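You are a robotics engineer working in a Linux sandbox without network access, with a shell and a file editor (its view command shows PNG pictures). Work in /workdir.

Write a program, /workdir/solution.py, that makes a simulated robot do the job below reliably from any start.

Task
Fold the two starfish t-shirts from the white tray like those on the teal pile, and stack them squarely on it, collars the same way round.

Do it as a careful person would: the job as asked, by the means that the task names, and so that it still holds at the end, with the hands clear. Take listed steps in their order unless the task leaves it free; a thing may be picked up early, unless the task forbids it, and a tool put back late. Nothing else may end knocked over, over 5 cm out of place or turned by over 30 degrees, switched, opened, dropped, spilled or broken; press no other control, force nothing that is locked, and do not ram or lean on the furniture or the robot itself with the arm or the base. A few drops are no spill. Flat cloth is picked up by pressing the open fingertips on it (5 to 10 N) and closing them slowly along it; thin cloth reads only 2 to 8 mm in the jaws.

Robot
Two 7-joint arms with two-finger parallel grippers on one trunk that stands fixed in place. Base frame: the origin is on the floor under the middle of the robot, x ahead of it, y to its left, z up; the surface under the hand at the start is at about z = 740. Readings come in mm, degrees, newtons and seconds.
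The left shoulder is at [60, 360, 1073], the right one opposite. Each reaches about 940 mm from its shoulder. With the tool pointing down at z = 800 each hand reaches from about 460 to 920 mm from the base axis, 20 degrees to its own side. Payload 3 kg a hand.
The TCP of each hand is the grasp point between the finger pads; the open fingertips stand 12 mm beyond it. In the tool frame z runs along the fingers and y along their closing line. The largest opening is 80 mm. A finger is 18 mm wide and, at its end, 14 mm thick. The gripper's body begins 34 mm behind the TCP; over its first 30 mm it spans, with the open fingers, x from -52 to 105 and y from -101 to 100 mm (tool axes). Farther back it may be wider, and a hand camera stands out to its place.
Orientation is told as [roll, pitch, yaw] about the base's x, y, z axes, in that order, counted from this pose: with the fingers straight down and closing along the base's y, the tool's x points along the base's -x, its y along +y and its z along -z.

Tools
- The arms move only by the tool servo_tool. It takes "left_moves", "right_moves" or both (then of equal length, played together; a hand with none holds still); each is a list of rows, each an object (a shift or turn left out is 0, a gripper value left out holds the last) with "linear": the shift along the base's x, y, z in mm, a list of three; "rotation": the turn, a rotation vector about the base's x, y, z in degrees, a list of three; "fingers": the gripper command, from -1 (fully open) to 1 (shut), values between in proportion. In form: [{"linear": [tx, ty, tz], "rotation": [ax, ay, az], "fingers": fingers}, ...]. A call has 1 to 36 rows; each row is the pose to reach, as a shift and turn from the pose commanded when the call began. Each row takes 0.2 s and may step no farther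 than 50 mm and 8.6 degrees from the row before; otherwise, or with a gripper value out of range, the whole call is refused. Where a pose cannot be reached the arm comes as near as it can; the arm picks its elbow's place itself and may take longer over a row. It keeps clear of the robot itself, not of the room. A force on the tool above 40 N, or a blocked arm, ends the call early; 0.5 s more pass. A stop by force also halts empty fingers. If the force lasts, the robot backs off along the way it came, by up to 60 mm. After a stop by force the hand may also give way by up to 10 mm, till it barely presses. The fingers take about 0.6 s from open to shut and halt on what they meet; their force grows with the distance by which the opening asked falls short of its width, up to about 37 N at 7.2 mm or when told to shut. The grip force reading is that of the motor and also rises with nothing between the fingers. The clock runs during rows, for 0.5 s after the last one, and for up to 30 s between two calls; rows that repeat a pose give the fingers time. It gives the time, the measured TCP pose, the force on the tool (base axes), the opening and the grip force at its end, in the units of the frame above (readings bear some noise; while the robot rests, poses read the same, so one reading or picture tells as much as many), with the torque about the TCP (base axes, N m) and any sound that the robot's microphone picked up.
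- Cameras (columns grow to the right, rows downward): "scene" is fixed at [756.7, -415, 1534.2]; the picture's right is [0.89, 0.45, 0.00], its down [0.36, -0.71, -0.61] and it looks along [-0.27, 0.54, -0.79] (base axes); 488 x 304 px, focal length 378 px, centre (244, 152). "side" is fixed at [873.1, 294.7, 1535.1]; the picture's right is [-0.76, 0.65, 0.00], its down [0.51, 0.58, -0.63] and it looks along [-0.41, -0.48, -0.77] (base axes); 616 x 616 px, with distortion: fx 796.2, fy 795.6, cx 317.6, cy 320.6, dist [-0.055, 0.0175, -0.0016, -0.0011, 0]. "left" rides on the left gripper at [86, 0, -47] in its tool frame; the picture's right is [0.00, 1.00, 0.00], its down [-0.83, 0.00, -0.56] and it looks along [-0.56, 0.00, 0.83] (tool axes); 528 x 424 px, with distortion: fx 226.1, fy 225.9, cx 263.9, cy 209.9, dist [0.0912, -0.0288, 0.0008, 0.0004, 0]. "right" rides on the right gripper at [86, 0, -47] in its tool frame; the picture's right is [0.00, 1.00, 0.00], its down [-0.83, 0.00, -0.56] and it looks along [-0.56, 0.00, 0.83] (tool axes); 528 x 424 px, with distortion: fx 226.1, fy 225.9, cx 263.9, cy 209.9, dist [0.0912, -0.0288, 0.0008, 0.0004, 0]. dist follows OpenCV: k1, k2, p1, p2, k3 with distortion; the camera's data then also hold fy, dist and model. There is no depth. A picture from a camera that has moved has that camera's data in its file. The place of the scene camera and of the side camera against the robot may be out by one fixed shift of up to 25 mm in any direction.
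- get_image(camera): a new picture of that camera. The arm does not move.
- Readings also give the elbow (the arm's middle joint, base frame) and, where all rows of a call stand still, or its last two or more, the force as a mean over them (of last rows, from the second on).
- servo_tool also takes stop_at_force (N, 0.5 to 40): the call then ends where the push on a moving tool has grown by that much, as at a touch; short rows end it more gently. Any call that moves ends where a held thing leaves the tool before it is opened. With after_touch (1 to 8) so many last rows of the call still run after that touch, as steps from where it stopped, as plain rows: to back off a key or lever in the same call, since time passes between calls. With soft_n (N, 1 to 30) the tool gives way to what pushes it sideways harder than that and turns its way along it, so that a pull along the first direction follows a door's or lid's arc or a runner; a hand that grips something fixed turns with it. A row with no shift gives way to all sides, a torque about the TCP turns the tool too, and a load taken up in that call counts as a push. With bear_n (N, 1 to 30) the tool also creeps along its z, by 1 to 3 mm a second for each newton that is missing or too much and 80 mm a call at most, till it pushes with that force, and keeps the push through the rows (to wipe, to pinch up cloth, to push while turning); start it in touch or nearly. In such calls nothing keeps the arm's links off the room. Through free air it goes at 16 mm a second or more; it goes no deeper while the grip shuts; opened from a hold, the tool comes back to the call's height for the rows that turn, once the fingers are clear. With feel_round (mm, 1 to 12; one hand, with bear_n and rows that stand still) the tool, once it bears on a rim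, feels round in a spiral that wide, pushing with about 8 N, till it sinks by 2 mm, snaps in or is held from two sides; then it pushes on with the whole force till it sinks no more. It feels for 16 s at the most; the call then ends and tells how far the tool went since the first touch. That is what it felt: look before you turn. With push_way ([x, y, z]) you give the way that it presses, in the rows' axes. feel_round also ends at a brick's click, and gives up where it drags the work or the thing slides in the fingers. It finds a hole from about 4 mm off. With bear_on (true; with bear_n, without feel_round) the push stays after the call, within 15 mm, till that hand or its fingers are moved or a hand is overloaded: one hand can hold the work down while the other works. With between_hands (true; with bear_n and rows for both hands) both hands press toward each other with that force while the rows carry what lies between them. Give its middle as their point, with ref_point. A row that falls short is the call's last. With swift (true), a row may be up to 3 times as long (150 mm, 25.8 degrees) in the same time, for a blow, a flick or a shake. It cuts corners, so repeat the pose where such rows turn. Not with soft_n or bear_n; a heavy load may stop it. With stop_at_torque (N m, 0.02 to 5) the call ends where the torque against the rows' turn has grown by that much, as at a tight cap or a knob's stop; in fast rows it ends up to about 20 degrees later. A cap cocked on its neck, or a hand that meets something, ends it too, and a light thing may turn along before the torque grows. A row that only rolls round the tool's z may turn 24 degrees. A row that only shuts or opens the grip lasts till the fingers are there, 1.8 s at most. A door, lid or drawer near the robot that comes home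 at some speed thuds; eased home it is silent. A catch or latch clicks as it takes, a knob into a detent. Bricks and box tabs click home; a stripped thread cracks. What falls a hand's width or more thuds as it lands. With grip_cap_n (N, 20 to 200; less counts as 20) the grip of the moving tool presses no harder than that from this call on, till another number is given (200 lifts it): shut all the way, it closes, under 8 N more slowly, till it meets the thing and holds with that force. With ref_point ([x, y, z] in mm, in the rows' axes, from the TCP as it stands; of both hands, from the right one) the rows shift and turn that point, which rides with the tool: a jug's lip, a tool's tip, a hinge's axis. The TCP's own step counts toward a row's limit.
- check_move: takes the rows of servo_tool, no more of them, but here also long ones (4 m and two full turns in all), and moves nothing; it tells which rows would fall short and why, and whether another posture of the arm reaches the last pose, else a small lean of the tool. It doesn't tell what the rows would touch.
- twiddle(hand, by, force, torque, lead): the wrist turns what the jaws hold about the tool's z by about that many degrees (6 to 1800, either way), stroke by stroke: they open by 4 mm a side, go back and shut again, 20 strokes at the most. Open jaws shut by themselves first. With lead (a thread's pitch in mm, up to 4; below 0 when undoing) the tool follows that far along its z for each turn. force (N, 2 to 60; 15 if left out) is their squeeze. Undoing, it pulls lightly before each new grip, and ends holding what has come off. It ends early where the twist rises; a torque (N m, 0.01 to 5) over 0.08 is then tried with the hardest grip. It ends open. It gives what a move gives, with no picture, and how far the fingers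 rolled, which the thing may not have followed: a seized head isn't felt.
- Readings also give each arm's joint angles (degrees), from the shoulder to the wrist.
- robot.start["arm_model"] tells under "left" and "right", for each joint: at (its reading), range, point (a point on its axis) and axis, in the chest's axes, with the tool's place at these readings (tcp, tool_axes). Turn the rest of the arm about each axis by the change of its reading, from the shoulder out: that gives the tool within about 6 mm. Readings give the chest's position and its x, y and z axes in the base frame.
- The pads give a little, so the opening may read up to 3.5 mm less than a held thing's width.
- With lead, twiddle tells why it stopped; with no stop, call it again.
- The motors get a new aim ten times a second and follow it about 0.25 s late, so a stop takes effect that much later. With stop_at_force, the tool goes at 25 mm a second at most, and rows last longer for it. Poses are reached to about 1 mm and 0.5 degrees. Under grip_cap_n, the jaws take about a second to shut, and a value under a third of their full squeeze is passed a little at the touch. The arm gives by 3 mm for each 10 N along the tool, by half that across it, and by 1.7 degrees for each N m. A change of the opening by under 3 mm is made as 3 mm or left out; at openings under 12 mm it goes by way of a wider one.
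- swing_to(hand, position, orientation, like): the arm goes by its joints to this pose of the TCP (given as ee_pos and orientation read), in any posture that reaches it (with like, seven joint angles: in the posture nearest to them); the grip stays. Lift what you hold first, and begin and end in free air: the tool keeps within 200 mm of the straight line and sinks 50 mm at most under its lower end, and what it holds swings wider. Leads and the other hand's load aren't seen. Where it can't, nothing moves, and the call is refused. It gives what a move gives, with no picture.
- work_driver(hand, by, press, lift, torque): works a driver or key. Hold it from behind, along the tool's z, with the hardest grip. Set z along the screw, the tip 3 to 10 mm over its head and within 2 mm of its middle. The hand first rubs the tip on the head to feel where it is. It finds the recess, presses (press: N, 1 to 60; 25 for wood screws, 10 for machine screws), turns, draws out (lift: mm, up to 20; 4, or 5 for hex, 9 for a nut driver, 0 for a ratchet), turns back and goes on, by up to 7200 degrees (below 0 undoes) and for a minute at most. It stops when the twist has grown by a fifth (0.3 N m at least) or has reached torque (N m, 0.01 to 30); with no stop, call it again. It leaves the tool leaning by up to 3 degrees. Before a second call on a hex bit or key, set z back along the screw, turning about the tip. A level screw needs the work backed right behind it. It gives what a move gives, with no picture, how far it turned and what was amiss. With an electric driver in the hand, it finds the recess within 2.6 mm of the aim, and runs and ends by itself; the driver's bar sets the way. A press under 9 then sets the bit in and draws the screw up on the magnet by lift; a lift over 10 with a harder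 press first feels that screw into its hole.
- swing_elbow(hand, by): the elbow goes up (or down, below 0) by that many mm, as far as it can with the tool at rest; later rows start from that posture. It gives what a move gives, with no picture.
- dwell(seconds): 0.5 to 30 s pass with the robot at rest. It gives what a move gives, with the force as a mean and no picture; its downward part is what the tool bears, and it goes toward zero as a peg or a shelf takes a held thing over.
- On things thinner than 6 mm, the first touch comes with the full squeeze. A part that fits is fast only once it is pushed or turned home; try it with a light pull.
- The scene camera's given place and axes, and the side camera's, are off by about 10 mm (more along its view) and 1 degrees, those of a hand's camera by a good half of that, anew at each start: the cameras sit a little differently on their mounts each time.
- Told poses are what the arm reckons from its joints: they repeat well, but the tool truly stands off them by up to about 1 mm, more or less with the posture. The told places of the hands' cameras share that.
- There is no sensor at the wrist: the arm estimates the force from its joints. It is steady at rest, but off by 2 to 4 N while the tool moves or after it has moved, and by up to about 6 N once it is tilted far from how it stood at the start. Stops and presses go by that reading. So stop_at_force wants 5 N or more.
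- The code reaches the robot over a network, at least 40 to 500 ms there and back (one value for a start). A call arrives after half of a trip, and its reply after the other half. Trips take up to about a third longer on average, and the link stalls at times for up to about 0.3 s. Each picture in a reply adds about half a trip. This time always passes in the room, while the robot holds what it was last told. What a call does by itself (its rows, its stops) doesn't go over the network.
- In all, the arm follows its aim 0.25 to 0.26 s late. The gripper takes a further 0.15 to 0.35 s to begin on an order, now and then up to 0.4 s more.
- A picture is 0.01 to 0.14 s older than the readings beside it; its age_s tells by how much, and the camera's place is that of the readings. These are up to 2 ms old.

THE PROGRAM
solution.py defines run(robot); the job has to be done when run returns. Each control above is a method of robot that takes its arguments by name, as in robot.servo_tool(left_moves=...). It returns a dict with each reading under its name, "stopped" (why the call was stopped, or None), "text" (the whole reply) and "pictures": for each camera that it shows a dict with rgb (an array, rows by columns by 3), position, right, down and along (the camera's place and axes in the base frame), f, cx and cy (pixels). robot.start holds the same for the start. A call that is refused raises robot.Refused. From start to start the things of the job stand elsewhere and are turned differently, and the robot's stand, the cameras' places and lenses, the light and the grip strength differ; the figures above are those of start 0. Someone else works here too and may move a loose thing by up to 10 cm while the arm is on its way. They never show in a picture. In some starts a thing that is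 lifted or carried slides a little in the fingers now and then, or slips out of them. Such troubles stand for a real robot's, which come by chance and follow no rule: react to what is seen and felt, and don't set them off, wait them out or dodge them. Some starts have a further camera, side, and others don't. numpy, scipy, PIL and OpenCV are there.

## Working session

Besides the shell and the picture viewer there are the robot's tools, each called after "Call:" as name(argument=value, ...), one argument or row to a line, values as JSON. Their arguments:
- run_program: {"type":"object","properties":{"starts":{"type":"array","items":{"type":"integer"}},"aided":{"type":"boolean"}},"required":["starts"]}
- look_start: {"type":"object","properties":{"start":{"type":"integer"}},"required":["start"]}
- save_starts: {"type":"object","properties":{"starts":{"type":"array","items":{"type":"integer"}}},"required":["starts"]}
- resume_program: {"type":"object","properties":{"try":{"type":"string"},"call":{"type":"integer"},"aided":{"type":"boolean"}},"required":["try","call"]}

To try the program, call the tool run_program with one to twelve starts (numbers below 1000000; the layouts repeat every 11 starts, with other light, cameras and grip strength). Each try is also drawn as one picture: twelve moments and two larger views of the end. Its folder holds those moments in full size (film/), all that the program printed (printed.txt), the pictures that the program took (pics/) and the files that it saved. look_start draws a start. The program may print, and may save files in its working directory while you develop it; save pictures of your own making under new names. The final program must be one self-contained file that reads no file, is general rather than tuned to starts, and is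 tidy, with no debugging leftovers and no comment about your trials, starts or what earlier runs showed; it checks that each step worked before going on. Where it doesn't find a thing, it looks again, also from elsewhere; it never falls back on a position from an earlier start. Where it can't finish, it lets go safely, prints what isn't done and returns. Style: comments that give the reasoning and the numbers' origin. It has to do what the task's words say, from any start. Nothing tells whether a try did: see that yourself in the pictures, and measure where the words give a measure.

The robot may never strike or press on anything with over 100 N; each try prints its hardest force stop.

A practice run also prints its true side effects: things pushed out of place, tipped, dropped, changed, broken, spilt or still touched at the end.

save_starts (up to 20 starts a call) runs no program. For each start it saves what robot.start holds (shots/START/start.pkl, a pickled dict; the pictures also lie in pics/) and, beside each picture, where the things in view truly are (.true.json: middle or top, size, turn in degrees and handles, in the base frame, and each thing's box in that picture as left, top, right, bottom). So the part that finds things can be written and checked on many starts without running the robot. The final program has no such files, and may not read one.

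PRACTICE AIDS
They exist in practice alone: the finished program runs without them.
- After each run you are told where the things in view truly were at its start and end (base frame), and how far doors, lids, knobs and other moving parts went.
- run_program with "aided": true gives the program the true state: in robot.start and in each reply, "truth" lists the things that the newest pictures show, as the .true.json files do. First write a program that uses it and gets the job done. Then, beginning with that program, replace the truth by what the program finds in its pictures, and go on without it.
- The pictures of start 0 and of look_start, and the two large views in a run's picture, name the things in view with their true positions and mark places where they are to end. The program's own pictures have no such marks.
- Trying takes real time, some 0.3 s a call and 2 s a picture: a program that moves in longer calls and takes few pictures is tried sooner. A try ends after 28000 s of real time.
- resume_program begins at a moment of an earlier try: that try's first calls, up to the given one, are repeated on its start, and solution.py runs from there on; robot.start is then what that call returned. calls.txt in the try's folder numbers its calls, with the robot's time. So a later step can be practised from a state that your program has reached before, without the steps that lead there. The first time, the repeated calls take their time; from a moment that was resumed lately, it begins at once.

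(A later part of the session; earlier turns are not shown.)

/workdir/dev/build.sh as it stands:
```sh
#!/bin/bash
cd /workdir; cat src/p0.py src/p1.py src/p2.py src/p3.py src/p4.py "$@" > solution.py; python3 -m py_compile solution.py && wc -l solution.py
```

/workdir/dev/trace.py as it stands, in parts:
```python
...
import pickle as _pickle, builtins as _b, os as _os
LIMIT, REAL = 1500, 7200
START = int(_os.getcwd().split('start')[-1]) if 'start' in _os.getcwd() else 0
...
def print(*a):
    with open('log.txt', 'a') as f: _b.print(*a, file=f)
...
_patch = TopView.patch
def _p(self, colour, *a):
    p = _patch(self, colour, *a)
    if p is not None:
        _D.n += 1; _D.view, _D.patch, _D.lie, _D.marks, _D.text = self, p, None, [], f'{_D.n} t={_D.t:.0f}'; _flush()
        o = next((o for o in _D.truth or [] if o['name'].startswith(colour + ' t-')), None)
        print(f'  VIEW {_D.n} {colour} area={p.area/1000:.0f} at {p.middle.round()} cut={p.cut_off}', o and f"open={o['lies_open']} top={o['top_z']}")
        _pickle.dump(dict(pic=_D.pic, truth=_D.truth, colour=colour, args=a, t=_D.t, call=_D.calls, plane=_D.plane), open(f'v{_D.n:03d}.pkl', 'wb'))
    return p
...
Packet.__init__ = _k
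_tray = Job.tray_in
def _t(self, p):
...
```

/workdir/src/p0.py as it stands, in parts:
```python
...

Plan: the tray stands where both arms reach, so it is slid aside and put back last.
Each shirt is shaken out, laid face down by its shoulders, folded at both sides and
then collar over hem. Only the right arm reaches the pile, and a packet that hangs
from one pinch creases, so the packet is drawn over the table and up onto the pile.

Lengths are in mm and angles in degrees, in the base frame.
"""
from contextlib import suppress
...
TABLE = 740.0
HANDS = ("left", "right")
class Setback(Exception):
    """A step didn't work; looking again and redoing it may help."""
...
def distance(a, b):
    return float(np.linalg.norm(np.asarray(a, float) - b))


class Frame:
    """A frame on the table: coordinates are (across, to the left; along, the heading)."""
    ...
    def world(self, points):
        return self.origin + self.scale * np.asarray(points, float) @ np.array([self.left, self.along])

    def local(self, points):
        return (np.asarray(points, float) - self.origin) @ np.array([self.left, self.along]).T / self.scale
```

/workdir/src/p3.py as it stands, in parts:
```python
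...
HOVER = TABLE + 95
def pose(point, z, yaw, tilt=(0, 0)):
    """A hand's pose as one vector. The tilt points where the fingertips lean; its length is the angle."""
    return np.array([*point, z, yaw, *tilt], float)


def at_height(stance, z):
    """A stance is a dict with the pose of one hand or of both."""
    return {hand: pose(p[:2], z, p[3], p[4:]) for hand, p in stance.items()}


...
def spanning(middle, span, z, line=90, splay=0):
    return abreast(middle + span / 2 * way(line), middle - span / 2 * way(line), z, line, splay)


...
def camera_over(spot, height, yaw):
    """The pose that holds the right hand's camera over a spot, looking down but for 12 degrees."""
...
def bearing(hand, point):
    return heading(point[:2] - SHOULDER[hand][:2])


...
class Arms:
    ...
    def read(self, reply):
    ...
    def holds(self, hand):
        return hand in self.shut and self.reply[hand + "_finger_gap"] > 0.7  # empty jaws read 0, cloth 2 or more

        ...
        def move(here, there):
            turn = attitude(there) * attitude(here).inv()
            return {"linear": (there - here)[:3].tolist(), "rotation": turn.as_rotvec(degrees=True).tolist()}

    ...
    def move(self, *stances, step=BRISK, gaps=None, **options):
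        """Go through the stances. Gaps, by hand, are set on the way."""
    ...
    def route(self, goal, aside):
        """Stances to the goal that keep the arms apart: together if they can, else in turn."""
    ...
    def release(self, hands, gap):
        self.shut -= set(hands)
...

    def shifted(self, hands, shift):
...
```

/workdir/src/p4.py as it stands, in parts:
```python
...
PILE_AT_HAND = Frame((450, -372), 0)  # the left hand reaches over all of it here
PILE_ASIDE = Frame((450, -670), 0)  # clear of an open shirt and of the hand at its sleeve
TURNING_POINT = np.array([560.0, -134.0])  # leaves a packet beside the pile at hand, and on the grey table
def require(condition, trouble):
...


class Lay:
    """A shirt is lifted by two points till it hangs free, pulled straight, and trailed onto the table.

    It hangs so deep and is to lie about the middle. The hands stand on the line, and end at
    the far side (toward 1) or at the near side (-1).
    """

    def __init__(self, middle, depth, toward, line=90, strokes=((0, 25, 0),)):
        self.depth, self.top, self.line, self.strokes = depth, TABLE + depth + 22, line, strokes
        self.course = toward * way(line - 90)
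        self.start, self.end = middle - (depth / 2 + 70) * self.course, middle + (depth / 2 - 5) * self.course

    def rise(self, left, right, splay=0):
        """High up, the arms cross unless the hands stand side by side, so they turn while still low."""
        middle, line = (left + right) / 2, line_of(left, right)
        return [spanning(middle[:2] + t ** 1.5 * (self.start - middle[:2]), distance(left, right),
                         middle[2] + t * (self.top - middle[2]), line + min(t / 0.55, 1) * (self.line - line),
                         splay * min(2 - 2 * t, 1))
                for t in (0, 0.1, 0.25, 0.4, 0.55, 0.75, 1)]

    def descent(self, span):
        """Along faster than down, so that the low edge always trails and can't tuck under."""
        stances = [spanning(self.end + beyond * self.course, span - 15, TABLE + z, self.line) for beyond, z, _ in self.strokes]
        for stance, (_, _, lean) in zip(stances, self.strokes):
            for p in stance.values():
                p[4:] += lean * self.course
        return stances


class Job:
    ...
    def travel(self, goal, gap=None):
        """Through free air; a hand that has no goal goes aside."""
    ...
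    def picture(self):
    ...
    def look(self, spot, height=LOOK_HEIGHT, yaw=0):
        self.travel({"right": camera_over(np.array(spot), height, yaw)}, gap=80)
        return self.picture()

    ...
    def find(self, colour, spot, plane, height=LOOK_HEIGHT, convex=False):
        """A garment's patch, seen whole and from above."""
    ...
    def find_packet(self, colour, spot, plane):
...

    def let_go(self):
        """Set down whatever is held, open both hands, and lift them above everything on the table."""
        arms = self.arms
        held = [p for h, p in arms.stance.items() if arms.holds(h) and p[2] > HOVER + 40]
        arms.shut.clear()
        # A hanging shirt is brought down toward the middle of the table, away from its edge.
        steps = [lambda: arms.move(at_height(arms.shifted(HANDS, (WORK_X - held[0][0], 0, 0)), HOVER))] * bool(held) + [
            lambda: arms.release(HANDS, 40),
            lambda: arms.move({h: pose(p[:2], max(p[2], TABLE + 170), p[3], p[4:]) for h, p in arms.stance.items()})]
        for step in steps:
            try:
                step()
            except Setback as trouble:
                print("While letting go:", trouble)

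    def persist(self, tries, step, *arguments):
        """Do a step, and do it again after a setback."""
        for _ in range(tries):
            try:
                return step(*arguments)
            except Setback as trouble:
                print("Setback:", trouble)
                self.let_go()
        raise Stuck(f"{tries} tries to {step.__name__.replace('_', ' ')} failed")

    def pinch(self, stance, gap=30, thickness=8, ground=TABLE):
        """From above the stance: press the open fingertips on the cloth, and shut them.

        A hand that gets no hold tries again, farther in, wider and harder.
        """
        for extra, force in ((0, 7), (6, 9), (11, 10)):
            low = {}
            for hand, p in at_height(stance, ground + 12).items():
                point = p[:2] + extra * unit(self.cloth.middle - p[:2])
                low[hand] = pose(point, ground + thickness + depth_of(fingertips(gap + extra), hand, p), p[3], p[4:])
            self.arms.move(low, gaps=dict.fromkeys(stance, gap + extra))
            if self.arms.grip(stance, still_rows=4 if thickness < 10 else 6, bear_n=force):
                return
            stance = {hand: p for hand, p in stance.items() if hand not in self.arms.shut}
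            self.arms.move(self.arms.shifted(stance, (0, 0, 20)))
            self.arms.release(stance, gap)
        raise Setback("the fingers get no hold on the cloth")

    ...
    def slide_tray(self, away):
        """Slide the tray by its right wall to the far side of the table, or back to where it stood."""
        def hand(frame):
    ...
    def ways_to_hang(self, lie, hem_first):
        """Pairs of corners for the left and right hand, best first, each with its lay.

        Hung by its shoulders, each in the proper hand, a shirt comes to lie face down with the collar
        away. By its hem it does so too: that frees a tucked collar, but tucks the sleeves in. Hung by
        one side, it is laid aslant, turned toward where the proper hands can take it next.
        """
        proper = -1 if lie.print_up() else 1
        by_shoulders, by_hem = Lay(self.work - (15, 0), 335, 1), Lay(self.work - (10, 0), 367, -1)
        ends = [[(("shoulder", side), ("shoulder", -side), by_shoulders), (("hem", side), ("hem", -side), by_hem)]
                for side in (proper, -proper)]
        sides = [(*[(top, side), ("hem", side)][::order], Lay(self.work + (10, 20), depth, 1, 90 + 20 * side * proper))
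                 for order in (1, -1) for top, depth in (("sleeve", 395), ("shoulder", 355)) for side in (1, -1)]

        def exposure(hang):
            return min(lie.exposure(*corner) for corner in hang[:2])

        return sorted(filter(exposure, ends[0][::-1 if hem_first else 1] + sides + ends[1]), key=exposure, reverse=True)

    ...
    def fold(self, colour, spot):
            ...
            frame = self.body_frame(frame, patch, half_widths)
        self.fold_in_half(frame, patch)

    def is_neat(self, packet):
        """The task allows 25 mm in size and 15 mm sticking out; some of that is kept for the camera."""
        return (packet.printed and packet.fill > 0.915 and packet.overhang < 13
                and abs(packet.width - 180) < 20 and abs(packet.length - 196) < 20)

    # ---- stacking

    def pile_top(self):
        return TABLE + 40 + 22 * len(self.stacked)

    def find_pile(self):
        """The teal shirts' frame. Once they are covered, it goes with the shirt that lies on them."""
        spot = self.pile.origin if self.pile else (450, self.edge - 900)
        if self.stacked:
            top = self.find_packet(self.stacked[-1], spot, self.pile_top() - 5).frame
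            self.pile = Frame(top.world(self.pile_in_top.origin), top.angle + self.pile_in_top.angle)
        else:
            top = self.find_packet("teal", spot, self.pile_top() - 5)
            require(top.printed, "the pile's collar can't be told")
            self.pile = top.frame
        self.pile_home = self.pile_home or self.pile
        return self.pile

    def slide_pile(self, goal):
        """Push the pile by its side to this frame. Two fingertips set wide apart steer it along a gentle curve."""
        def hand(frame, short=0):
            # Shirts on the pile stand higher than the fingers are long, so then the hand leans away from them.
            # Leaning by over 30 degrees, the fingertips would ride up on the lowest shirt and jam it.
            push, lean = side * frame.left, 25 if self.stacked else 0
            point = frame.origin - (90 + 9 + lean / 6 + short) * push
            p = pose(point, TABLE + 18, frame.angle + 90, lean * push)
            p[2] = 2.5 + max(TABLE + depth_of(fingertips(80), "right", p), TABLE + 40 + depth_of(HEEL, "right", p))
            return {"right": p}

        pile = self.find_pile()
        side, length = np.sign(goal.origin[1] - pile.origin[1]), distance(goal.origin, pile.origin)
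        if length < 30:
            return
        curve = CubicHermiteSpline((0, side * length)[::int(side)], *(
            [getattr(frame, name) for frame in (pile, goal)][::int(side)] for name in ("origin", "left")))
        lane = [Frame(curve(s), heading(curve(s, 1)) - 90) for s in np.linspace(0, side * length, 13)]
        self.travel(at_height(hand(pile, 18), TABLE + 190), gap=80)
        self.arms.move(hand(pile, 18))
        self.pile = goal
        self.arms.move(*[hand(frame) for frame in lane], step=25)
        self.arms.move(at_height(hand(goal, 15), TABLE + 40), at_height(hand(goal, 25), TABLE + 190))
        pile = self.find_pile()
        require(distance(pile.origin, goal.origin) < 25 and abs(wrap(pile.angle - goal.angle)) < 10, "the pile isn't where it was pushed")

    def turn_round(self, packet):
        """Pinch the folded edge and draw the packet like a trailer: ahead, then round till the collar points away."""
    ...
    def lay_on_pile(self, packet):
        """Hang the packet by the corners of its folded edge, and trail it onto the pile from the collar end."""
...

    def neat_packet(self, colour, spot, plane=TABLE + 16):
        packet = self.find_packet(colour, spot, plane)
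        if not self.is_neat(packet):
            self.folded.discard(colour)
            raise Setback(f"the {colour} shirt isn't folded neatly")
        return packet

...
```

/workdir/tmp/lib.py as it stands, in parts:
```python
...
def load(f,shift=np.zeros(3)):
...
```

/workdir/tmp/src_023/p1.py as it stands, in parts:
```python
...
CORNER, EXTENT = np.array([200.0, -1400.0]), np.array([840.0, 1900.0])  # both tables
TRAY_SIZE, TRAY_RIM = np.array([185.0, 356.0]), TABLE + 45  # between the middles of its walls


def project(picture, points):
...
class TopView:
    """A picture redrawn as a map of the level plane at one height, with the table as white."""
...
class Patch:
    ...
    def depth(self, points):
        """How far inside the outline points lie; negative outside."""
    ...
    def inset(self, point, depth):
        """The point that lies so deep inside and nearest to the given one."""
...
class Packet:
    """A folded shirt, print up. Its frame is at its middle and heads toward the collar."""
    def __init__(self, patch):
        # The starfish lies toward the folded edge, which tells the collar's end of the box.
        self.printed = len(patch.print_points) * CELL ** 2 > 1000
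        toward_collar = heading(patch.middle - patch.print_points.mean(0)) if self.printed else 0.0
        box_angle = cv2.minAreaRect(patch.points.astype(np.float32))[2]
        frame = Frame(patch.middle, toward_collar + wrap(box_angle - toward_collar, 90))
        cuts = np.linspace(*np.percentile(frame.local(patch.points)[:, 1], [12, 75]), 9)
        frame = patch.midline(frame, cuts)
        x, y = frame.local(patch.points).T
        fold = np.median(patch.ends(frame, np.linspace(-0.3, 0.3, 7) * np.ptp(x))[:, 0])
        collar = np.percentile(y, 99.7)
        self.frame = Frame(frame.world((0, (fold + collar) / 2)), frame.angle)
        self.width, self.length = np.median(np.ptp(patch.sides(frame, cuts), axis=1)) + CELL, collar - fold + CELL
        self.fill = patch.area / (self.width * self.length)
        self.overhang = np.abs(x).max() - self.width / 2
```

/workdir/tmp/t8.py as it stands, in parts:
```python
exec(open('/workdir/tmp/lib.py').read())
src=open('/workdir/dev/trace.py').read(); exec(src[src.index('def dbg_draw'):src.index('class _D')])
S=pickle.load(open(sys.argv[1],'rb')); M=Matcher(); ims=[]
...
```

```bash
cd /workdir; cat dev/w6.py; ls shots | head -30; python3 - <<'E'
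import json,glob
for s in (0,2,4):
    seen=set()
    for f in sorted(glob.glob(f'shots/{s}/pics/*.true.json')):
        d=json.load(open(f))
        for o in (d if isinstance(d,list) else d.get('things',d)):
            if o['name'] in seen: continue
            seen.add(o['name'])
            print(s,{k:v for k,v in o.items() if k in('name','centre','size','top_z','yaw')})
E
cat tmp/story.py; nproc
```

```text
REAL = 3000
Job.is_neat = lambda self, p: True
def side_shots(self, c, name, z=TABLE + 170):
    self.travel({'right': pose(c + (0, -190), z, 90, (0, 8))}, gap=80)
    cv2.imwrite(name + '.png', self.picture()['rgb'][..., ::-1])
def _do(self):
    L = open('/workdir/runs/023_start%d/log.txt' % START).read()
    import re
    m = re.findall(r'shift \[(.*?)\] edge (\S+) work \[(.*?)\]', L)[5]
    self.camera_shift, self.edge, self.work = np.array(m[0].split(), float), float(m[1]), np.array(m[2].split(), float)
    print(m)
    self.folded.add('blue'); self.spots['blue'] = self.work - (75, 0)
    self.fold_and_stack('blue')
    side_shots(self, self.pile.origin, 'side0')
    self.slide_pile(PILE_ASIDE)
    self.slide_pile(PILE_AT_HAND)
    self.slide_pile(self.pile_home)
Job.do = _do
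0
1
10
11
12
13
14
15
16
17
18
19
2
3
4
5
6
7
8
9
0 {'name': 'orange t-shirt', 'centre': [366.0, -182.0, 780.0], 'top_z': 861.0}
0 {'name': 'blue t-shirt', 'centre': [805.0, -101.0, 770.0], 'top_z': 840.0}
0 {'name': 't-shirt tray', 'centre': [452.0, -193.0, 762.0], 'size': [190.0, 360.0, 45.0], 'yaw': -102.0}
0 {'name': 'blue gift tray', 'centre': [608.0, 340.0, 755.0], 'size': [220.0, 440.0, 30.0], 'yaw': -90.0}
2 {'name': 'orange t-shirt', 'centre': [392.0, -329.0, 780.0], 'top_z': 861.0}
2 {'name': 'blue t-shirt', 'centre': [827.0, -184.0, 770.0], 'top_z': 840.0}
2 {'name': 't-shirt tray', 'centre': [474.0, -303.0, 762.0], 'size': [190.0, 360.0, 45.0], 'yaw': -77.0}
2 {'name': 'blue gift tray', 'centre': [608.0, 240.0, 755.0], 'size': [220.0, 440.0, 30.0], 'yaw': -90.0}
4 {'name': 'orange t-shirt', 'centre': [363.0, -37.0, 780.0], 'top_z': 861.0}
4 {'name': 'blue t-shirt', 'centre': [791.0, 49.0, 770.0], 'top_z': 840.0}
4 {'name': 'blue gift tray', 'centre': [608.0, 440.0, 755.0], 'size': [220.0, 440.0, 30.0], 'yaw': -90.0}
4 {'name': 't-shirt tray', 'centre': [447.0, -17.0, 762.0], 'size': [190.0, 360.0, 45.0], 'yaw': -80.0}
import sys,re,glob
for lf in sorted(glob.glob(f'runs/{sys.argv[1]}_*/log.txt')):
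    out=[]; t=0; v=0; last=''; var=''
    for l in open(lf):
        m=re.search(r' t=\s*([\d.]+) dt',l)
        if m:
            t=float(m[1]); w=l.split()[1]
            for k,s in (('draw_out','D'),('shake_out','S'),('fold_side','side'),('fold_in_half','half'),('turn_round','turn'),('slide_pile','push'),('lay_on_pile','PILE'),('take_off','OFF'),('slide_tray','tray')):
                if k in w:
                    if last!=s and not (s=='S' and 'draw_out' in w): out.append(s); last=s
                    break
        m=re.match(r'  VIEW (\d+) (\w+)',l)
        if m: v=int(m[1]); col=m[2]
        m=re.match(r'  LIE ov=([\d.]+) s=\S+ up=(\w+) at \S.*ang=(\S+) fold=(\S+),(\S+)',l)
        if m: out.append(f"[{v}:{m[1][2:4]}{'U' if m[2]=='True' else ''}{'' if m[5]=='400' else 'c'} {m[3]}]"); last=''
        m=re.match(r'  FLAT (\w+)',l)
        if m: out.append('FLAT' if m[1]=='True' else 'nf')
        m=re.match(r'  VARIANT (\w+)',l)
        if m: var=m[1]
        m=re.match(r'  LAY depth (\d+) line (\S+)',l)
        if m: out.append(var or {'335':'sh','367':'hem','295':'dg','395':'sl','355':'ss'}[m[1]]); last=''; var=''
        if l.startswith('Setback') or l.startswith('Not done'): out.append(f'<{l[9:50].strip()} t={t:.0f}>'); last=''
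    print(lf.split('/')[1].split('start')[1],' '.join(out),f't={t:.0f}\n')
2
```

```bash
cd /workdir; ls runs | sed 's/_start.*//' | uniq -c | tail -12; python3 tmp/story.py 023; grep -h -B2 "^Setback" runs/023_*/log.txt runs/031_*/log.txt | cut -c1-220 | head -90
```

```text
     12 020
      4 021
      3 022
     12 023
      1 024
      1 025
      1 026
      6 027
      6 028
      1 029
      1 030
     12 031
38 tray [3:45Uc -128] D S <the left hand is empty t=70> [8:62Uc -123] S <the left hand is empty t=94> [11:66Uc 145] S dg [13:95c 2] hem [14:95Uc -2] ss [15:96c 68] hem [16:92 -0] nf sh [17:94 2] nf hem [18:94c -0] nf sh [19:93c 1] nf sh [20:96c 4] nf hem [21:94 -2] nf S dg [23:92c 138] sl [24:91c 131] sh [25:96Uc -4] sl [26:92c 81] sh <the blue shirt doesn't lie flat t=530> [29:97c 0] nf hem [30:96c 3] nf sh [31:97c -1] nf hem [32:95 2] nf sh [33:97c 1] nf hem [34:95 1] nf sh [35:97 1] FLAT <the orange shirt isn't folded neatly t=792> <the orange shirt isn't folded neatly t=803> [51:47c -94] D S dg [55:88Uc 135] sh [56:94c 2] nf hem [57:92 -0] nf sh [58:96 3] FLAT t=1024

39 tray [3:44c 83] D S <the left hand is empty t=74> [8:64c 25] S dg [10:93Uc -139] sh [11:94c 10] nf hem [12:95 1] nf hem [13:94 2] nf sh [14:97 0] nf sh [15:96 0] nf hem [16:95 1] nf sh [17:97 -0] nf sh [18:97 0] nf S dg <stopped in row 15 (right hand): the held t=390> <a hand fell short of its aim t=407> <a hand fell short of its aim t=420> <a hand fell short of its aim t=433> <5 tries to fold and stack failed t=438> t=438

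40 tray [3:44Uc 111] D S dg [7:91Uc 140] sh [8:94c 4] nf hem [9:93 2] nf sh [10:96 2] FLAT [18:46c -95] D S dg [22:90Uc 136] sh [23:96c 2] nf hem [24:94 -3] nf sh [25:96 1] FLAT <the right hand is empty t=507> [30:88c -6] <the left hand is empty t=533> [33:87c -7] <the left hand is empty t=556> [36:87c -5] S dg [38:94Uc -79] sl [39:95 -89] hem [40:95 -1] nf sh [41:97c 1] FLAT tray t=811

41 tray [3:43Uc -144] D S dg [7:84Uc 39] S dg [9:94Uc -145] sh [10:93c 8] nf hem [11:95 2] nf sh [12:98 1] FLAT [20:44c -93] D S dg <stopped in row 14 (left hand): the held t t=358> [26:61c -107] D S dg [30:87Uc -124] sh [31:87c -3] nf sl [32:91Uc 125] sh [33:94c -6] nf hem [34:95c -3] nf sh [35:96 2] FLAT <a hand fell short of its aim t=644> <a hand fell short of its aim t=654> <a hand fell short of its aim t=665> <a hand fell short of its aim t=670> <5 tries to fold and stack failed t=674> t=674

42 tray [3:46Uc 153] D S dg [7:91c -146] sh [8:95 -4] nf sh [9:95 1] nf hem [10:96c 1] nf sh [11:97 -2] FLAT <the orange shirt isn't folded neatly t=296> <the orange shirt isn't folded neatly t=309> <the orange shirt isn't folded neatly t=321> [31:45c -90] D S dg [36:77c -120] S dg [38:93c -153] sl [39:92Uc -126] sh [40:96c 3] nf hem [41:92 1] nf hem [42:95c -1] nf hem [43:95c 0] nf sh [44:96 -1] FLAT tray t=713

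43 tray [2:44Uc -109] D S dg [6:96Uc -118] sl [7:94c -85] hem [8:94 -3] nf sh [9:97 -1] FLAT <stopped in row 4 (right hand): the held t t=215> [15:87c 6] S dg [17:88Uc -138] S dg [19:89Uc -143] S dg [21:93Uc -145] S dg [23:89c -153] S dg [25:89Uc -140] sh [26:94c 4] nf hem [27:93 -1] nf sh [28:97 3] FLAT [36:46c -94] D S dg [40:91Uc 137] sh [41:95c -1] nf hem [42:94 -2] nf sh [43:96 2] FLAT tray t=864

44 tray [3:44Uc 133] D S dg [7:90c 1] hem [8:93 0] nf sh [9:97 0] FLAT [17:47Uc 64] D S <the right hand is empty t=316> [23:63c -112] S dg [25:93Uc -59] sl [26:93 -86] hem [27:93c -0] nf ss [28:96Uc 116] sl [29:92c 85] sh [30:97c 1] nf hem [31:92 -1] nf sh [32:97c 0] nf hem [33:96c 1] nf S dg [35:76c 139] S dg [37:94c 10] hem [38:94c 1] nf sh [39:95 2] nf hem <the orange shirt doesn't lie flat t=794> [42:94 1] nf sh [43:95 0] nf hem [44:94 -1] nf sh [45:96c 2] nf hem [46:95c -1] nf sh [47:96c 3] nf hem [48:95c 1] nf t=974

45 tray [2:44Uc 120] D S dg [6:94Uc 130] sl [7:93c 86] sh [8:97c 1] nf hem [9:93 0] nf sh [10:95 -1] nf sh [11:97c -0] nf hem [12:95 -0] nf sh [13:96 -2] nf sh [14:95 1] nf S dg [16:96Uc -144] sh [17:97c 1] nf hem [18:94 -7] nf sh [19:97 0] FLAT [27:45c -87] D S dg [31:89Uc 67] sl [32:95 82] sh [33:96 2] nf sh [34:96c -0] nf hem [35:93 -0] nf sh [36:97c 1] nf hem [37:94 -7] sh [38:96 1] nf hem [39:95 -3] nf S dg [41:93c 145] sl [42:94U 91] t=894

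46 tray [3:44Uc -154] D S dg [7:94c -5] hem [8:96c 3] nf sh [9:97 -2] FLAT [17:48Uc -91] D S dg [21:89Uc 139] sh [22:93c 5] nf hem [23:94c 4] nf sh [24:93 2] nf sh [25:93 1] nf sh [26:95c 0] nf hem [27:94c -0] nf sh [28:95 2] nf sh [29:97c 2] nf S dg [31:90c -133] sl [32:91Uc -123] S dg <the left hand is empty t=621> [36:75Uc 53] S dg <the right hand is empty t=670> [40:62c 55] S dg <stopped in row 15 (left hand): the held t t=724> [44:69c 178] D S dg [48:93c 138] sh [49:95Uc 1] sl [50:95 86] sh [51:96 0] nf sh [52:96c -1] nf hem [53:95c 0] nf t=962

47 tray [3:45Uc 93] D S dg [7:92Uc 145] sh [8:95c 4] nf hem [9:92c 4] nf sh [10:97 -4] FLAT <a side isn't folded straight t=215> [15:86c 171] S dg [17:88Uc -132] sh [18:95c -1] nf sl [19:92U 125] sh [20:96c -0] nf hem [21:93 -1] nf sh [22:97c 1] FLAT <the orange shirt isn't folded neatly t=498> [34:45c -94] D S dg [38:88Uc 138] sh [39:93c 9] nf hem [40:91 2] nf sh [41:95 3] FLAT <the right hand is empty t=673> [45:96c 1] nf sl [46:96Uc -126] sh [47:97c 3] nf hem [48:93 1] nf sh [49:97 1] FLAT tray t=919

48 tray [3:46Uc 117] D S dg [7:91c -150] sl [8:92c -125] sl [9:95c -88] hem [10:94 3] nf sh [11:97c -2] FLAT [19:44c -87] D S dg [23:90Uc 149] sh [24:94c 6] nf hem [25:93c -2] nf hem [26:94c -1] nf hem [27:93c -4] nf hem [28:93c 1] nf hem [29:94c -0] hem [30:94c 3] nf hem [31:94c -1] S <the right hand is empty t=603> [35:68Uc -71] S dg [37:89c -126] S dg [39:90c -137] sl [40:93Uc -124] sh [41:95c 1] nf hem [42:93c -0] nf hem [43:93c -1] nf sh [44:94 4] nf sh [45:93 2] nf hem [46:93c -1] nf hem [47:93c 0] nf S dg <stopped in row 17 (right hand): the held t=949> t=952

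49 tray [3:44Uc 148] D S <the left hand is empty t=65> [8:62Uc -124] S dg [10:92Uc -77] sl [11:92c -91] sh [12:98Uc -2] sl [13:93c 81] sh [14:98 1] nf sh [15:98c 1] nf hem [16:94 -1] nf sh [17:96 1] nf sh [18:94 -1] nf S dg [20:90Uc -60] ss [21:87c 116] S dg [23:90Uc -131] sl [24:92Uc -165] hem <the blue shirt doesn't lie flat t=507> [27:89c -9] ss [28:91Uc 121] sh [29:96c 2] nf hem [30:93c 4] nf sh [31:96 -1] nf sh [32:96 1] nf sh [33:97c 1] nf hem [34:96c -3] nf sh [35:97c 2] nf S dg [37:96Uc -143] sh [38:95 -4] FLAT [46:48Uc 62] D S t=952

 39 _pi/pinch                    n= 7 t= 64.1 dt=6.8 real=70 |l [521, -238, 760] F=[1, -2, 7] g=1.0
 40 spread/shake_out             n=26 t= 70.0 dt=5.9 real=17 |l [508, 2, 986] F=[1, -1, 0] g=0.7
Setback: the left hand is empty
--
 52 _pi/pinch                    n= 2 t= 87.1 dt=1.3 real=5 |l [518, -222, 764] F=[1, 0, 1] g=29.6
 53 _pi/pinch                    n= 7 t= 94.0 dt=6.9 real=89 |l [519, -224, 759] F=[0, -2, 7] g=0.0
Setback: the left hand is empty
--
224 stretch_and_lay/put_down     n= 1 t=529.5 dt=1.3 real=12 |l [657, -61, 765] F=[1, 0, 0] g=30.3 |r [657, -339, 765] F=[1, 1, 0] g=29.6
225 stretch_and_lay/put_down     n= 2 t=530.5 dt=1.0 real=6 |l [658, -60, 844] F=[1, 0, 0] g=30.3 |r [657, -339, 844] F=[-1, 1, -2] g=29.6
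Setback: the blue shirt doesn't lie flat
--
  VIEW 44 orange area=28 at [ 897. -338.] cut=False open=0.19 top=852.0
  PACKET at [ 901. -337.] ang=7.8 172x190 fill=0.853 over=-0 printed=True
Setback: the orange shirt isn't folded neatly
--
  VIEW 48 orange area=28 at [ 897. -338.] cut=False open=0.19 top=852.0
  PACKET at [ 901. -336.] ang=8.2 172x190 fill=0.854 over=-0 printed=True
Setback: the orange shirt isn't folded neatly
--
 38 _pi/pinch                    n= 2 t= 67.1 dt=1.3 real=5 |l [494, -162, 765] F=[1, -1, 1] g=30.3
 39 _pi/pinch                    n= 7 t= 74.1 dt=7.0 real=65 |l [495, -163, 757] F=[-1, 0, 7] g=0.0
Setback: the left hand is empty
--
164 _h/stretch_and_lay           n=17 t=389.6 dt=3.7 real=41 |l [302, 151, 1057] F=[-1, -2, 0] g=2.7 |r [303, -331, 1057] F=[0, -2, -1] g=0.0
     >> ['stopped in row 15 (right hand): the held thing left the tool; the commanded pose is now the measured one']
Setback: stopped in row 15 (right hand): the held thing left the tool; the commanded pose is now the measured one
--
174 spread/find                  n= 1 t=407.3 dt=2.5 real=2 |l [410, 212, 975] F=[0, -1, 1] g=39.8 |r [430, 70, 1144] F=[0, -2, -2] g=80.1
     >> ['right hand out of reach, approached as far as the arm can: row 1 (row 1: the arm would meet the other arm; short by 24.0 mm and 0.0 degrees)']
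Setback: a hand fell short of its aim
--
183 spread/find                  n= 1 t=420.2 dt=2.4 real=2 |l [410, 211, 975] F=[1, -1, 1] g=39.8 |r [433, 69, 1144] F=[0, -1, 0] g=80.1
     >> ['right hand out of reach, approached as far as the arm can: row 1 (row 1: the arm would meet the other arm; short by 25.0 mm and 0.0 degrees)']
Setback: a hand fell short of its aim
--
192 spread/find                  n= 1 t=433.4 dt=2.6 real=2 |l [410, 211, 976] F=[1, -2, 1] g=39.8 |r [431, 70, 1144] F=[-1, -2, 1] g=80.1
     >> ['right hand out of reach, approached as far as the arm can: row 1 (row 1: the arm would meet the other arm; short by 24.0 mm and 0.0 degrees)']
Setback: a hand fell short of its aim
--
211 _pi/pinch                    n= 2 t=503.3 dt=2.0 real=11 |l [690, -142, 766] F=[0, -1, -1] g=37.8 |r [692, -270, 768] F=[0, -1, 1] g=38.6
212 _pi/pinch                    n= 7 t=506.9 dt=3.6 real=32 |l [691, -146, 758] F=[-1, -1, 7] g=3.4 |r [692, -268, 758] F=[0, -2, 6] g=0.0
Setback: the right hand is empty
--
223 _pi/pinch                    n= 2 t=526.7 dt=1.9 real=10 |l [688, -161, 765] F=[0, -1, -1] g=30.2 |r [363, -144, 760] F=[1, 0, 0] g=29.9
224 _pi/pinch                    n= 5 t=533.3 dt=6.6 real=62 |l [691, -162, 759] F=[-2, 0, 7] g=0.6 |r [363, -144, 757] F=[0, -1, 7] g=3.4
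Setback: the left hand is empty
--
235 _pi/pinch                    n= 2 t=553.1 dt=1.5 real=4 |l [696, -154, 768] F=[0, 0, 1] g=29.6 |r [361, -146, 760] F=[-1, 0, 1] g=30.1
236 _pi/pinch                    n= 5 t=555.5 dt=2.4 real=21 |l [698, -154, 758] F=[-2, 0, 6] g=0.0 |r [361, -146, 757] F=[0, 0, 6] g=3.4
Setback: the left hand is empty
--
171 _h/stretch_and_lay           n=18 t=358.3 dt=3.1 real=17 |l [302, 44, 1057] F=[-2, 0, -1] g=0.0 |r [302, -419, 1056] F=[0, 1, 2] g=3.4
     >> ['stopped in row 14 (left hand): the held thing left the tool; the commanded pose is now the measured one']
Setback: stopped in row 14 (left hand): the held thing left the tool; the commanded pose is now the measured one
--
299 _d/draw_onto_pile            n=32 t=643.7 dt=6.1 real=85 |r [579, -736, 762] F=[0, 0, 2] g=3.2
     >> ['right hand out of reach, approached as far as the arm can: row 27 (row 27: joint 1, 2 at its end (1 is at the shoulder); short by 13.0 mm and 0.0 degrees)']
Setback: a hand fell short of its aim
--
308 find_packet/find             n= 4 t=654.0 dt=1.4 real=2 |l [410, 112, 975] F=[-1, 0, -1] g=38.2 |r [579, -711, 1109] F=[0, 2, 0] g=80.0
     >> ['right hand out of reach, approached as far as the arm can: row 2 (row 2: joint 1 at its end (1 is at the shoulder); short by 68.0 mm and 0.0 degrees)']
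Setback: a hand fell short of its aim
--
317 find_packet/find             n= 4 t=664.7 dt=2.1 real=3 |l [409, 112, 975] F=[-1, 2, -1] g=38.2 |r [573, -718, 1105] F=[1, 2, 1] g=80.0
     >> ['right hand out of reach, approached as far as the arm can: row 2 (row 2: joint 1 at its end (1 is at the shoulder); short by 58.0 mm and 0.0 degrees)']
Setback: a hand fell short of its aim
--
322 fold_and_stack/find          n= 4 t=670.1 dt=1.9 real=3 |l [410, 112, 975] F=[-1, 1, 0] g=38.2 |r [695, -587, 1145] F=[0, 0, 2] g=80.0
     >> ['right hand out of reach, approached as far as the arm can: row 4 (row 4: joint 1 at its end (1 is at the shoulder); short by 36.0 mm and 1.0 degrees)']
Setback: a hand fell short of its aim
--
  VIEW 20 orange area=29 at [ 898. -233.] cut=False open=0.19 top=851.0
  PACKET at [ 903. -231.] ang=10.2 174x192 fill=0.853 over=0 printed=True
Setback: the orange shirt isn't folded neatly
--
  VIEW 24 orange area=29 at [ 898. -233.] cut=False open=0.19 top=851.0
  PACKET at [ 901. -231.] ang=11.0 175x193 fill=0.848 over=0 printed=True
Setback: the orange shirt isn't folded neatly
--
  VIEW 28 orange area=28 at [ 898. -233.] cut=False open=0.19 top=851.0
  PACKET at [ 903. -232.] ang=7.4 174x190 fill=0.861 over=1 printed=True
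Setback: the orange shirt isn't folded neatly
--
106 fold_over/pinch_and_follow   n=12 t=215.1 dt=1.5 real=21 |l [642, -119, 819] F=[1, -1, 1] g=4.2 |r [645, -249, 822] F=[1, -1, -2] g=0.0
     >> ['stopped in row 4 (right hand): the held thing left the tool; the commanded pose is now the measured one']
Setback: stopped in row 4 (right hand): the held thing left the tool; the commanded pose is now the measured one
--
139 _pi/pinch                    n= 7 t=310.8 dt=6.9 real=47 |r [487, -311, 757] F=[1, 0, 7] g=1.3
140 spread/shake_out             n=16 t=315.5 dt=4.7 real=37 |l [303, 21, 1057] F=[-1, 0, 0] g=2.2 |r [303, -364, 1055] F=[-1, -1, 0] g=0.0
```

```bash
cd /workdir; cp -r src src_bak_0930 2>/dev/null; mv src_bak_0930 tmp/; python3 - <<'E'
import re
p='src/p4.py'; s=open(p).read()
def rep(a,b,cnt=1):
    global s
    assert s.count(a)==cnt,(a,s.count(a))
    s=s.replace(a,b)

rep('''    It hangs so deep and is to lie about the middle. The hands stand on the line, and end at
    the far side (toward 1) or at the near side (-1).
    """

    def __init__(self, middle, depth, toward, line=90, strokes=((0, 25, 0),)):
''','''    It hangs so deep and is to lie about the middle. The hands stand on the line, and end at
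    the far side (toward 1) or at the near side (-1). Each stroke is a place for them on the
    way down: how far past that end, how high, and how much the fingertips lean onward.
    """

    def __init__(self, middle, depth, toward, line=90, strokes=((0, 25, 0),)):
''')
rep('''        stances = [spanning(self.end + beyond * self.course, span - 15, TABLE + z, self.line) for beyond, z, _ in self.strokes]
        for stance, (_, _, lean) in zip(stances, self.strokes):
            for p in stance.values():
                p[4:] += lean * self.course
        return stances
''','''        def stance(past, height, lean):
            upright = spanning(self.end + past * self.course, span - 15, TABLE + height, self.line)
            return {hand: pose(p[:2], p[2], p[3], lean * self.course) for hand, p in upright.items()}

        return [stance(*stroke) for stroke in self.strokes]
''')
rep('''        by_shoulders, by_hem = Lay(self.work - (15, 0), 335, 1), Lay(self.work - (10, 0), 367, -1)
''','''        # The collar sags between the hands and lands tucked under; a low stroke back and forth rolls it out.
        by_shoulders = Lay(self.work - (15, 0), 335, 1, strokes=((5, 30, 0), (-58, 23, 22), (13, 23, 22)))
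        by_hem = Lay(self.work - (10, 0), 367, -1)
''')
rep('''        self.travel({"right": camera_over(np.array(spot), height, yaw)}, gap=80)
''','''        spot = np.minimum(spot, (np.inf, self.work[1] + 110))  # farther left, the other arm waits
        self.travel({"right": camera_over(spot, height, yaw)}, gap=80)
''')
a=s.index('    def let_go(self):'); b=s.index('    def persist(self')
s=s[:a]+'''    def let_go(self):
        """Set down whatever is held, open both hands, and lift them above everything on the table."""
        def set_down():  # at the work place, clear of the pile and of the table's edge
            middle = np.mean([arms.stance[hand][:2] for hand in held], axis=0)
            there = arms.shifted(held, (*(self.work + (110, 70) - middle), 0))
            arms.move(*arms.route({**self.aside, **at_height(there, TABLE + 420)}, self.aside))
            arms.move(at_height(there, HOVER))

        def lift():
            arms.move({hand: pose(p[:2], max(p[2], TABLE + 190), p[3], p[4:]) for hand, p in arms.stance.items()})

        arms = self.arms
        held = [hand for hand in HANDS if arms.holds(hand) and arms.stance[hand][2] > HOVER + 40]
        arms.shut.clear()
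        for step in [set_down] * bool(held) + [lambda: arms.release(HANDS, 40), lift]:
            try:
                step()
            except Setback as trouble:
                print("While letting go:", trouble)

'''+s[b:]
a=s.index('    def is_neat(self, packet):'); b=s.index('    # ---- stacking')
s=s[:a]+s[b:]
rep('''        self.pile_home = self.pile_home or self.pile
        return self.pile
''','''        return self.pile
''')
rep('''        self.travel(at_height(hand(pile, 18), TABLE + 190), gap=80)
        self.arms.move(hand(pile, 18))
''','''        self.travel(at_height(hand(pile, 18), TABLE + 190), gap=80)
        top = TopView(self.picture(), self.pile_top() - 5).patch(["teal", *self.stacked][-1], self.edge, convex=True)
        require(top and distance(top.middle, self.cloth.middle) < 35, "the pile was moved while the hand was on its way")
        self.pile_home = self.pile_home or pile
        self.arms.move(hand(pile, 18))
''')
a=s.index('    def neat_packet(self')
s=s[:a]+'''    def take_off(self, colour):
        """If the shirt lies on the pile or against it, carry it away. A thin pinch leaves the shirt below."""
        patch = self.find(colour, self.spots[colour], self.pile_top())
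        if np.abs(self.pile.local(patch.points)).max(1).min() > 150:  # room for the hand that pushes the pile
            return
        spot = patch.inset(patch.middle, patch.depth(patch.points).max() - 10)
        above = {"right": pose(spot, self.pile_top() + 130, bearing("right", spot))}
        self.travel(above, gap=30)
        self.arms.move(at_height(above, TABLE + 14), stop_at_force=5)  # the heap's height is unknown
        self.pinch(above, ground=self.arms.stance["right"][2] - 22)
        self.arms.move(at_height(above, self.pile_top() + 420))
        self.let_go()
        self.spots[colour] = self.work

    def neat_packet(self, colour, spot):
        """The folded shirt on the table. Its collar may lie turned back: that falls open in the carry."""
        packet = self.find_packet(colour, spot, TABLE + 16)
        if not packet.is_neat(short_by=18):
            self.folded.discard(colour)
            raise Setback(f"the {colour} shirt isn't folded neatly")
        return packet

    def fold_and_stack(self, colour):
        if colour not in self.folded:
            if self.pile and self.pile.origin[1] > PILE_ASIDE.origin[1] + 50:
                if colour in self.spots:
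                    self.take_off(colour)
                self.slide_pile(PILE_ASIDE)
            self.fold(colour, self.spots.get(colour, self.work + (300, -80)))
            self.folded.add(colour)
            self.spots[colour] = self.work - (75, 0)
        packet = self.neat_packet(colour, self.spots[colour])
        if abs(packet.frame.angle) > 45:
            self.turn_round(packet)
            packet = self.neat_packet(colour, TURNING_POINT - (40, 15))
        self.slide_pile(PILE_AT_HAND)
        self.lay_on_pile(self.neat_packet(colour, packet.frame.origin))
        self.folded.discard(colour)
        packet = self.find_packet(colour, self.pile.origin, self.pile_top() + 17)
        require(packet.is_neat() and packet.offset(self.pile) < 22, f"the {colour} shirt doesn't lie squarely on the pile")
        self.pile_in_top = Frame(packet.frame.local(self.pile.origin), self.pile.angle - packet.frame.angle)
        self.stacked.append(colour)

    def check_stack(self):
        """From above, nothing may show beside the top shirt but a narrow strip of those below."""
        top = self.find_packet(self.stacked[-1], self.pile.origin, self.pile_top() - 5)
        view = TopView(self.picture(), self.pile_top() - 30)
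        for colour in ("teal", *self.stacked):
            patch = view.patch(colour, top.frame.origin[1] + 300)
            require(patch is None or (np.abs(top.frame.local(patch.points)) < PACKET_SIZE / 2 + 30).all(), "the stack has shifted")
        self.travel({})


def run(robot):
    job = Job(robot)
    # The blue shirt comes first: it lies on the table, where the other one is to be opened out.
    steps = [("look over the table", 3, job.survey),
             ("slide the tray aside", 3, lambda: job.slide_tray(away=True)),
             ("fold and stack the blue shirt", 7, lambda: job.fold_and_stack("blue")),
             ("fold and stack the orange shirt", 7, lambda: job.fold_and_stack("orange")),
             ("push the pile back", 3, lambda: job.slide_pile(job.pile_home)),
             ("slide the tray back", 3, lambda: job.slide_tray(away=False)),
             ("find the stack square", 2, job.check_stack)]
    for done, (_, tries, step) in enumerate(steps):
        if not job.persist(tries, step):
            print("Not done:", "; ".join(name for name, _, _ in steps[done:]))
            return
'''
a=s.index('    def persist(self'); b=s.index('    def pinch(self')
s=s[:a]+'''    def persist(self, tries, step):
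        """Do a step, and do it again after a setback. Tells whether it was done."""
        for _ in range(tries):
            try:
                step()
                return True
            except (Setback, Stuck) as trouble:
                print("Setback:", trouble)
                self.let_go()
                if isinstance(trouble, Stuck):
                    break
        return False

'''+s[b:]
open(p,'w').write(s)

p='src/p1.py'; s=open(p).read()
rep('''TRAY_SIZE, TRAY_RIM = np.array([185.0, 356.0]), TABLE + 45  # between the middles of its walls
''','''TRAY_SIZE, TRAY_RIM = np.array([185.0, 356.0]), TABLE + 45  # between the middles of its walls
PACKET_SIZE = np.array([180.0, 198.0])  # width and length of the folded shirts on the pile
''')
rep('''        self.overhang = np.abs(x).max() - self.width / 2
''','''        self.overhang = np.abs(x).max() - self.width / 2

    def is_neat(self, short_by=0):
        """The task allows 25 mm in size and 15 mm sticking out; some of that is kept for the camera."""
        wider, longer = (self.width, self.length) - PACKET_SIZE
        return self.printed and self.fill > 0.915 and self.overhang < 13 and abs(wider) < 21 and -21 - short_by < longer < 21

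    def offset(self, pile):
        """How far its edges are, at worst, from those of the pile."""
        corners = np.array([(1, 1), (-1, 1), (-1, -1), (1, -1)]) / 2
        return np.abs(pile.local(self.frame.world(corners * (self.width, self.length))) - corners * PACKET_SIZE).max()
''')
open(p,'w').write(s)

p='src/p0.py'; s=open(p).read()
rep('''Plan: the tray stands where both arms reach, so it is slid aside and put back last.
Each shirt is shaken out, laid face down by its shoulders, folded at both sides and
then collar over hem. Only the right arm reaches the pile, and a packet that hangs
from one pinch creases, so the packet is drawn over the table and up onto the pile.
''','''Plan: the tray stands where both arms reach, so it is slid aside and put back last.
Each shirt is shaken out, laid face down by its shoulders, folded at both sides and
then collar over hem, and turned so that its collar points the way of the pile's.
A folded shirt keeps its shape only when it hangs from two hands, and only the right
arm reaches the pile, so the pile is pushed to where both do, and back at the end.
Everything is found with the right hand's camera, whose place is known best.
''')
open(p,'w').write(s)
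E
cat > dev/w6.py <<'E'
REAL = 6000
def _mine(robot):
    self = Job(robot)
    L = open('/workdir/runs/023_start%d/log.txt' % START).read()
    import re
    m = re.findall(r'shift \[(.*?)\] edge (\S+) work \[(.*?)\]', L)[5]
    self.camera_shift, self.edge, self.work = np.array(m[0].split(), float), float(m[1]), np.array(m[2].split(), float)
    t = re.findall(r'TRAY \(array\(\[(.*?)\]\), (?:np.float64\()?([-\d.]+)', L)[5]
    self.tray_home = Frame([float(v) for v in t[0].split(',')], float(t[1]))
    print(m, t)
    self.folded.add('blue'); self.spots['blue'] = self.work - (75, 0)
    for step in [lambda: self.fold_and_stack('blue'), lambda: self.fold_and_stack('orange'), lambda: self.slide_pile(self.pile_home), lambda: self.slide_tray(False), self.check_stack]:
        print('STEP', self.persist(3, step))
_run = _mine
E
grep -n "TRAY" runs/023_start44/log.txt | head -12
python3 - <<'E'
p='/workdir/dev/trace.py'; s=open(p).read()
s=s.replace("LIMIT, REAL = 1500, 7200","LIMIT, REAL = 1500, 8400")
s=s.replace("def _p(self, colour, *a):\n    p = _patch(self, colour, *a)","def _p(self, colour, *a, **k):\n    p = _patch(self, colour, *a, **k)")
s=s.replace("_tray = Job.tray_in","_off = Packet.offset\ndef _o(self, pile):\n    o = _off(self, pile); print(f'  OFFSET {o:.0f} local {pile.local(self.frame.origin).round()} dang={self.frame.angle - pile.angle:.1f}'); return o\nPacket.offset = _o\n_tray = Job.tray_in")
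open(p,'w').write(s)
E
dev/build.sh dev/trace.py dev/w6.py
```

```text
3:  TRAY (array([ 448., -198.]), np.float64(-11.5), np.float64(1.014)) shift [0. 0. 0.] edge 41.0 work [ 510. -204.]
6:  TRAY (array([ 455., -188.]), np.float64(-11.6), np.float64(1.015)) shift [0. 0. 0.] edge 41.0 work [ 510. -204.]
7:  TRAY (array([ 448., -198.]), np.float64(-11.5), np.float64(1.015)) shift [0. 0. 0.] edge 41.0 work [ 510. -204.]
8:  TRAY (array([ 449., -192.]), np.float64(-11.6), np.float64(1.001)) shift [0. 0. 0.] edge 41.0 work [ 510. -204.]
9:  TRAY (array([ 451., -192.]), np.float64(-11.5), np.float64(1.002)) shift [0. 0. 0.] edge 41.0 work [ 510. -204.]
12:  TRAY (array([ 450., -192.]), np.float64(-11.6), np.float64(0.999)) shift [-5.6 -0.7 -6.8] edge 43.0 work [ 510. -202.]
20:  TRAY (array([ 885., -429.]), np.float64(-90.0), np.float64(1.005)) shift [-5.6 -0.7 -6.8] edge 43.0 work [ 510. -202.]
1361 solution.py
```

Call:
resume_program(
  try="023_start44",
  call=99,
  aided=true,
)

```text
start 44: the program ran to its end; ended at 730 s after 258 calls; force stops 2, the hardest at 40 N; side effects: tee pile was pushed out of place; tee pile was pushed out of place; tee orange is still touched; tee blue is still touched; picture: runs/032_start44/film.png
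truly, at the start (base frame, mm): orange t-shirt middle [366.0, -182.0, 780.0], its own corners (two of the hem, then the upper outer ends) [[451.0, -178.0, 751.0], [374.0, -150.0, 746.0], [308.0, -102.0, 747.0], [383.0, -265.0, 751.0]], the middle of its top edge [281.0, -203.0, 755.0], 19% lying open; blue t-shirt middle [805.0, -101.0, 770.0], its own corners (two of the hem, then the upper outer ends) [[844.0, -67.0, 742.0], [849.0, -128.0, 741.0], [840.0, -174.0, 741.0], [767.0, -81.0, 741.0]], the middle of its top edge [834.0, -152.0, 768.0], 20% lying open; t-shirt tray middle [452.0, -193.0, 762.0], turned -102.0 degrees; blue gift tray middle [608.0, 340.0, 755.0], turned -90.0 degrees
truly, at the end (base frame, mm): orange t-shirt middle [191.0, -191.0, 790.0], its own corners (two of the hem, then the upper outer ends) [[232.0, -122.0, 754.0], [279.0, -160.0, 785.0], [188.0, -198.0, 803.0], [226.0, -136.0, 765.0]], the middle of its top edge [281.0, -155.0, 783.0], 26% lying open; blue t-shirt middle [186.0, -210.0, 772.0], its own corners (two of the hem, then the upper outer ends) [[209.0, -149.0, 753.0], [265.0, -186.0, 778.0], [205.0, -179.0, 779.0], [193.0, -201.0, 782.0]], the middle of its top edge [264.0, -143.0, 744.0], 25% lying open; t-shirt tray middle [487.0, -171.0, 762.0], turned -118.0 degrees
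end 729.5 3002
```

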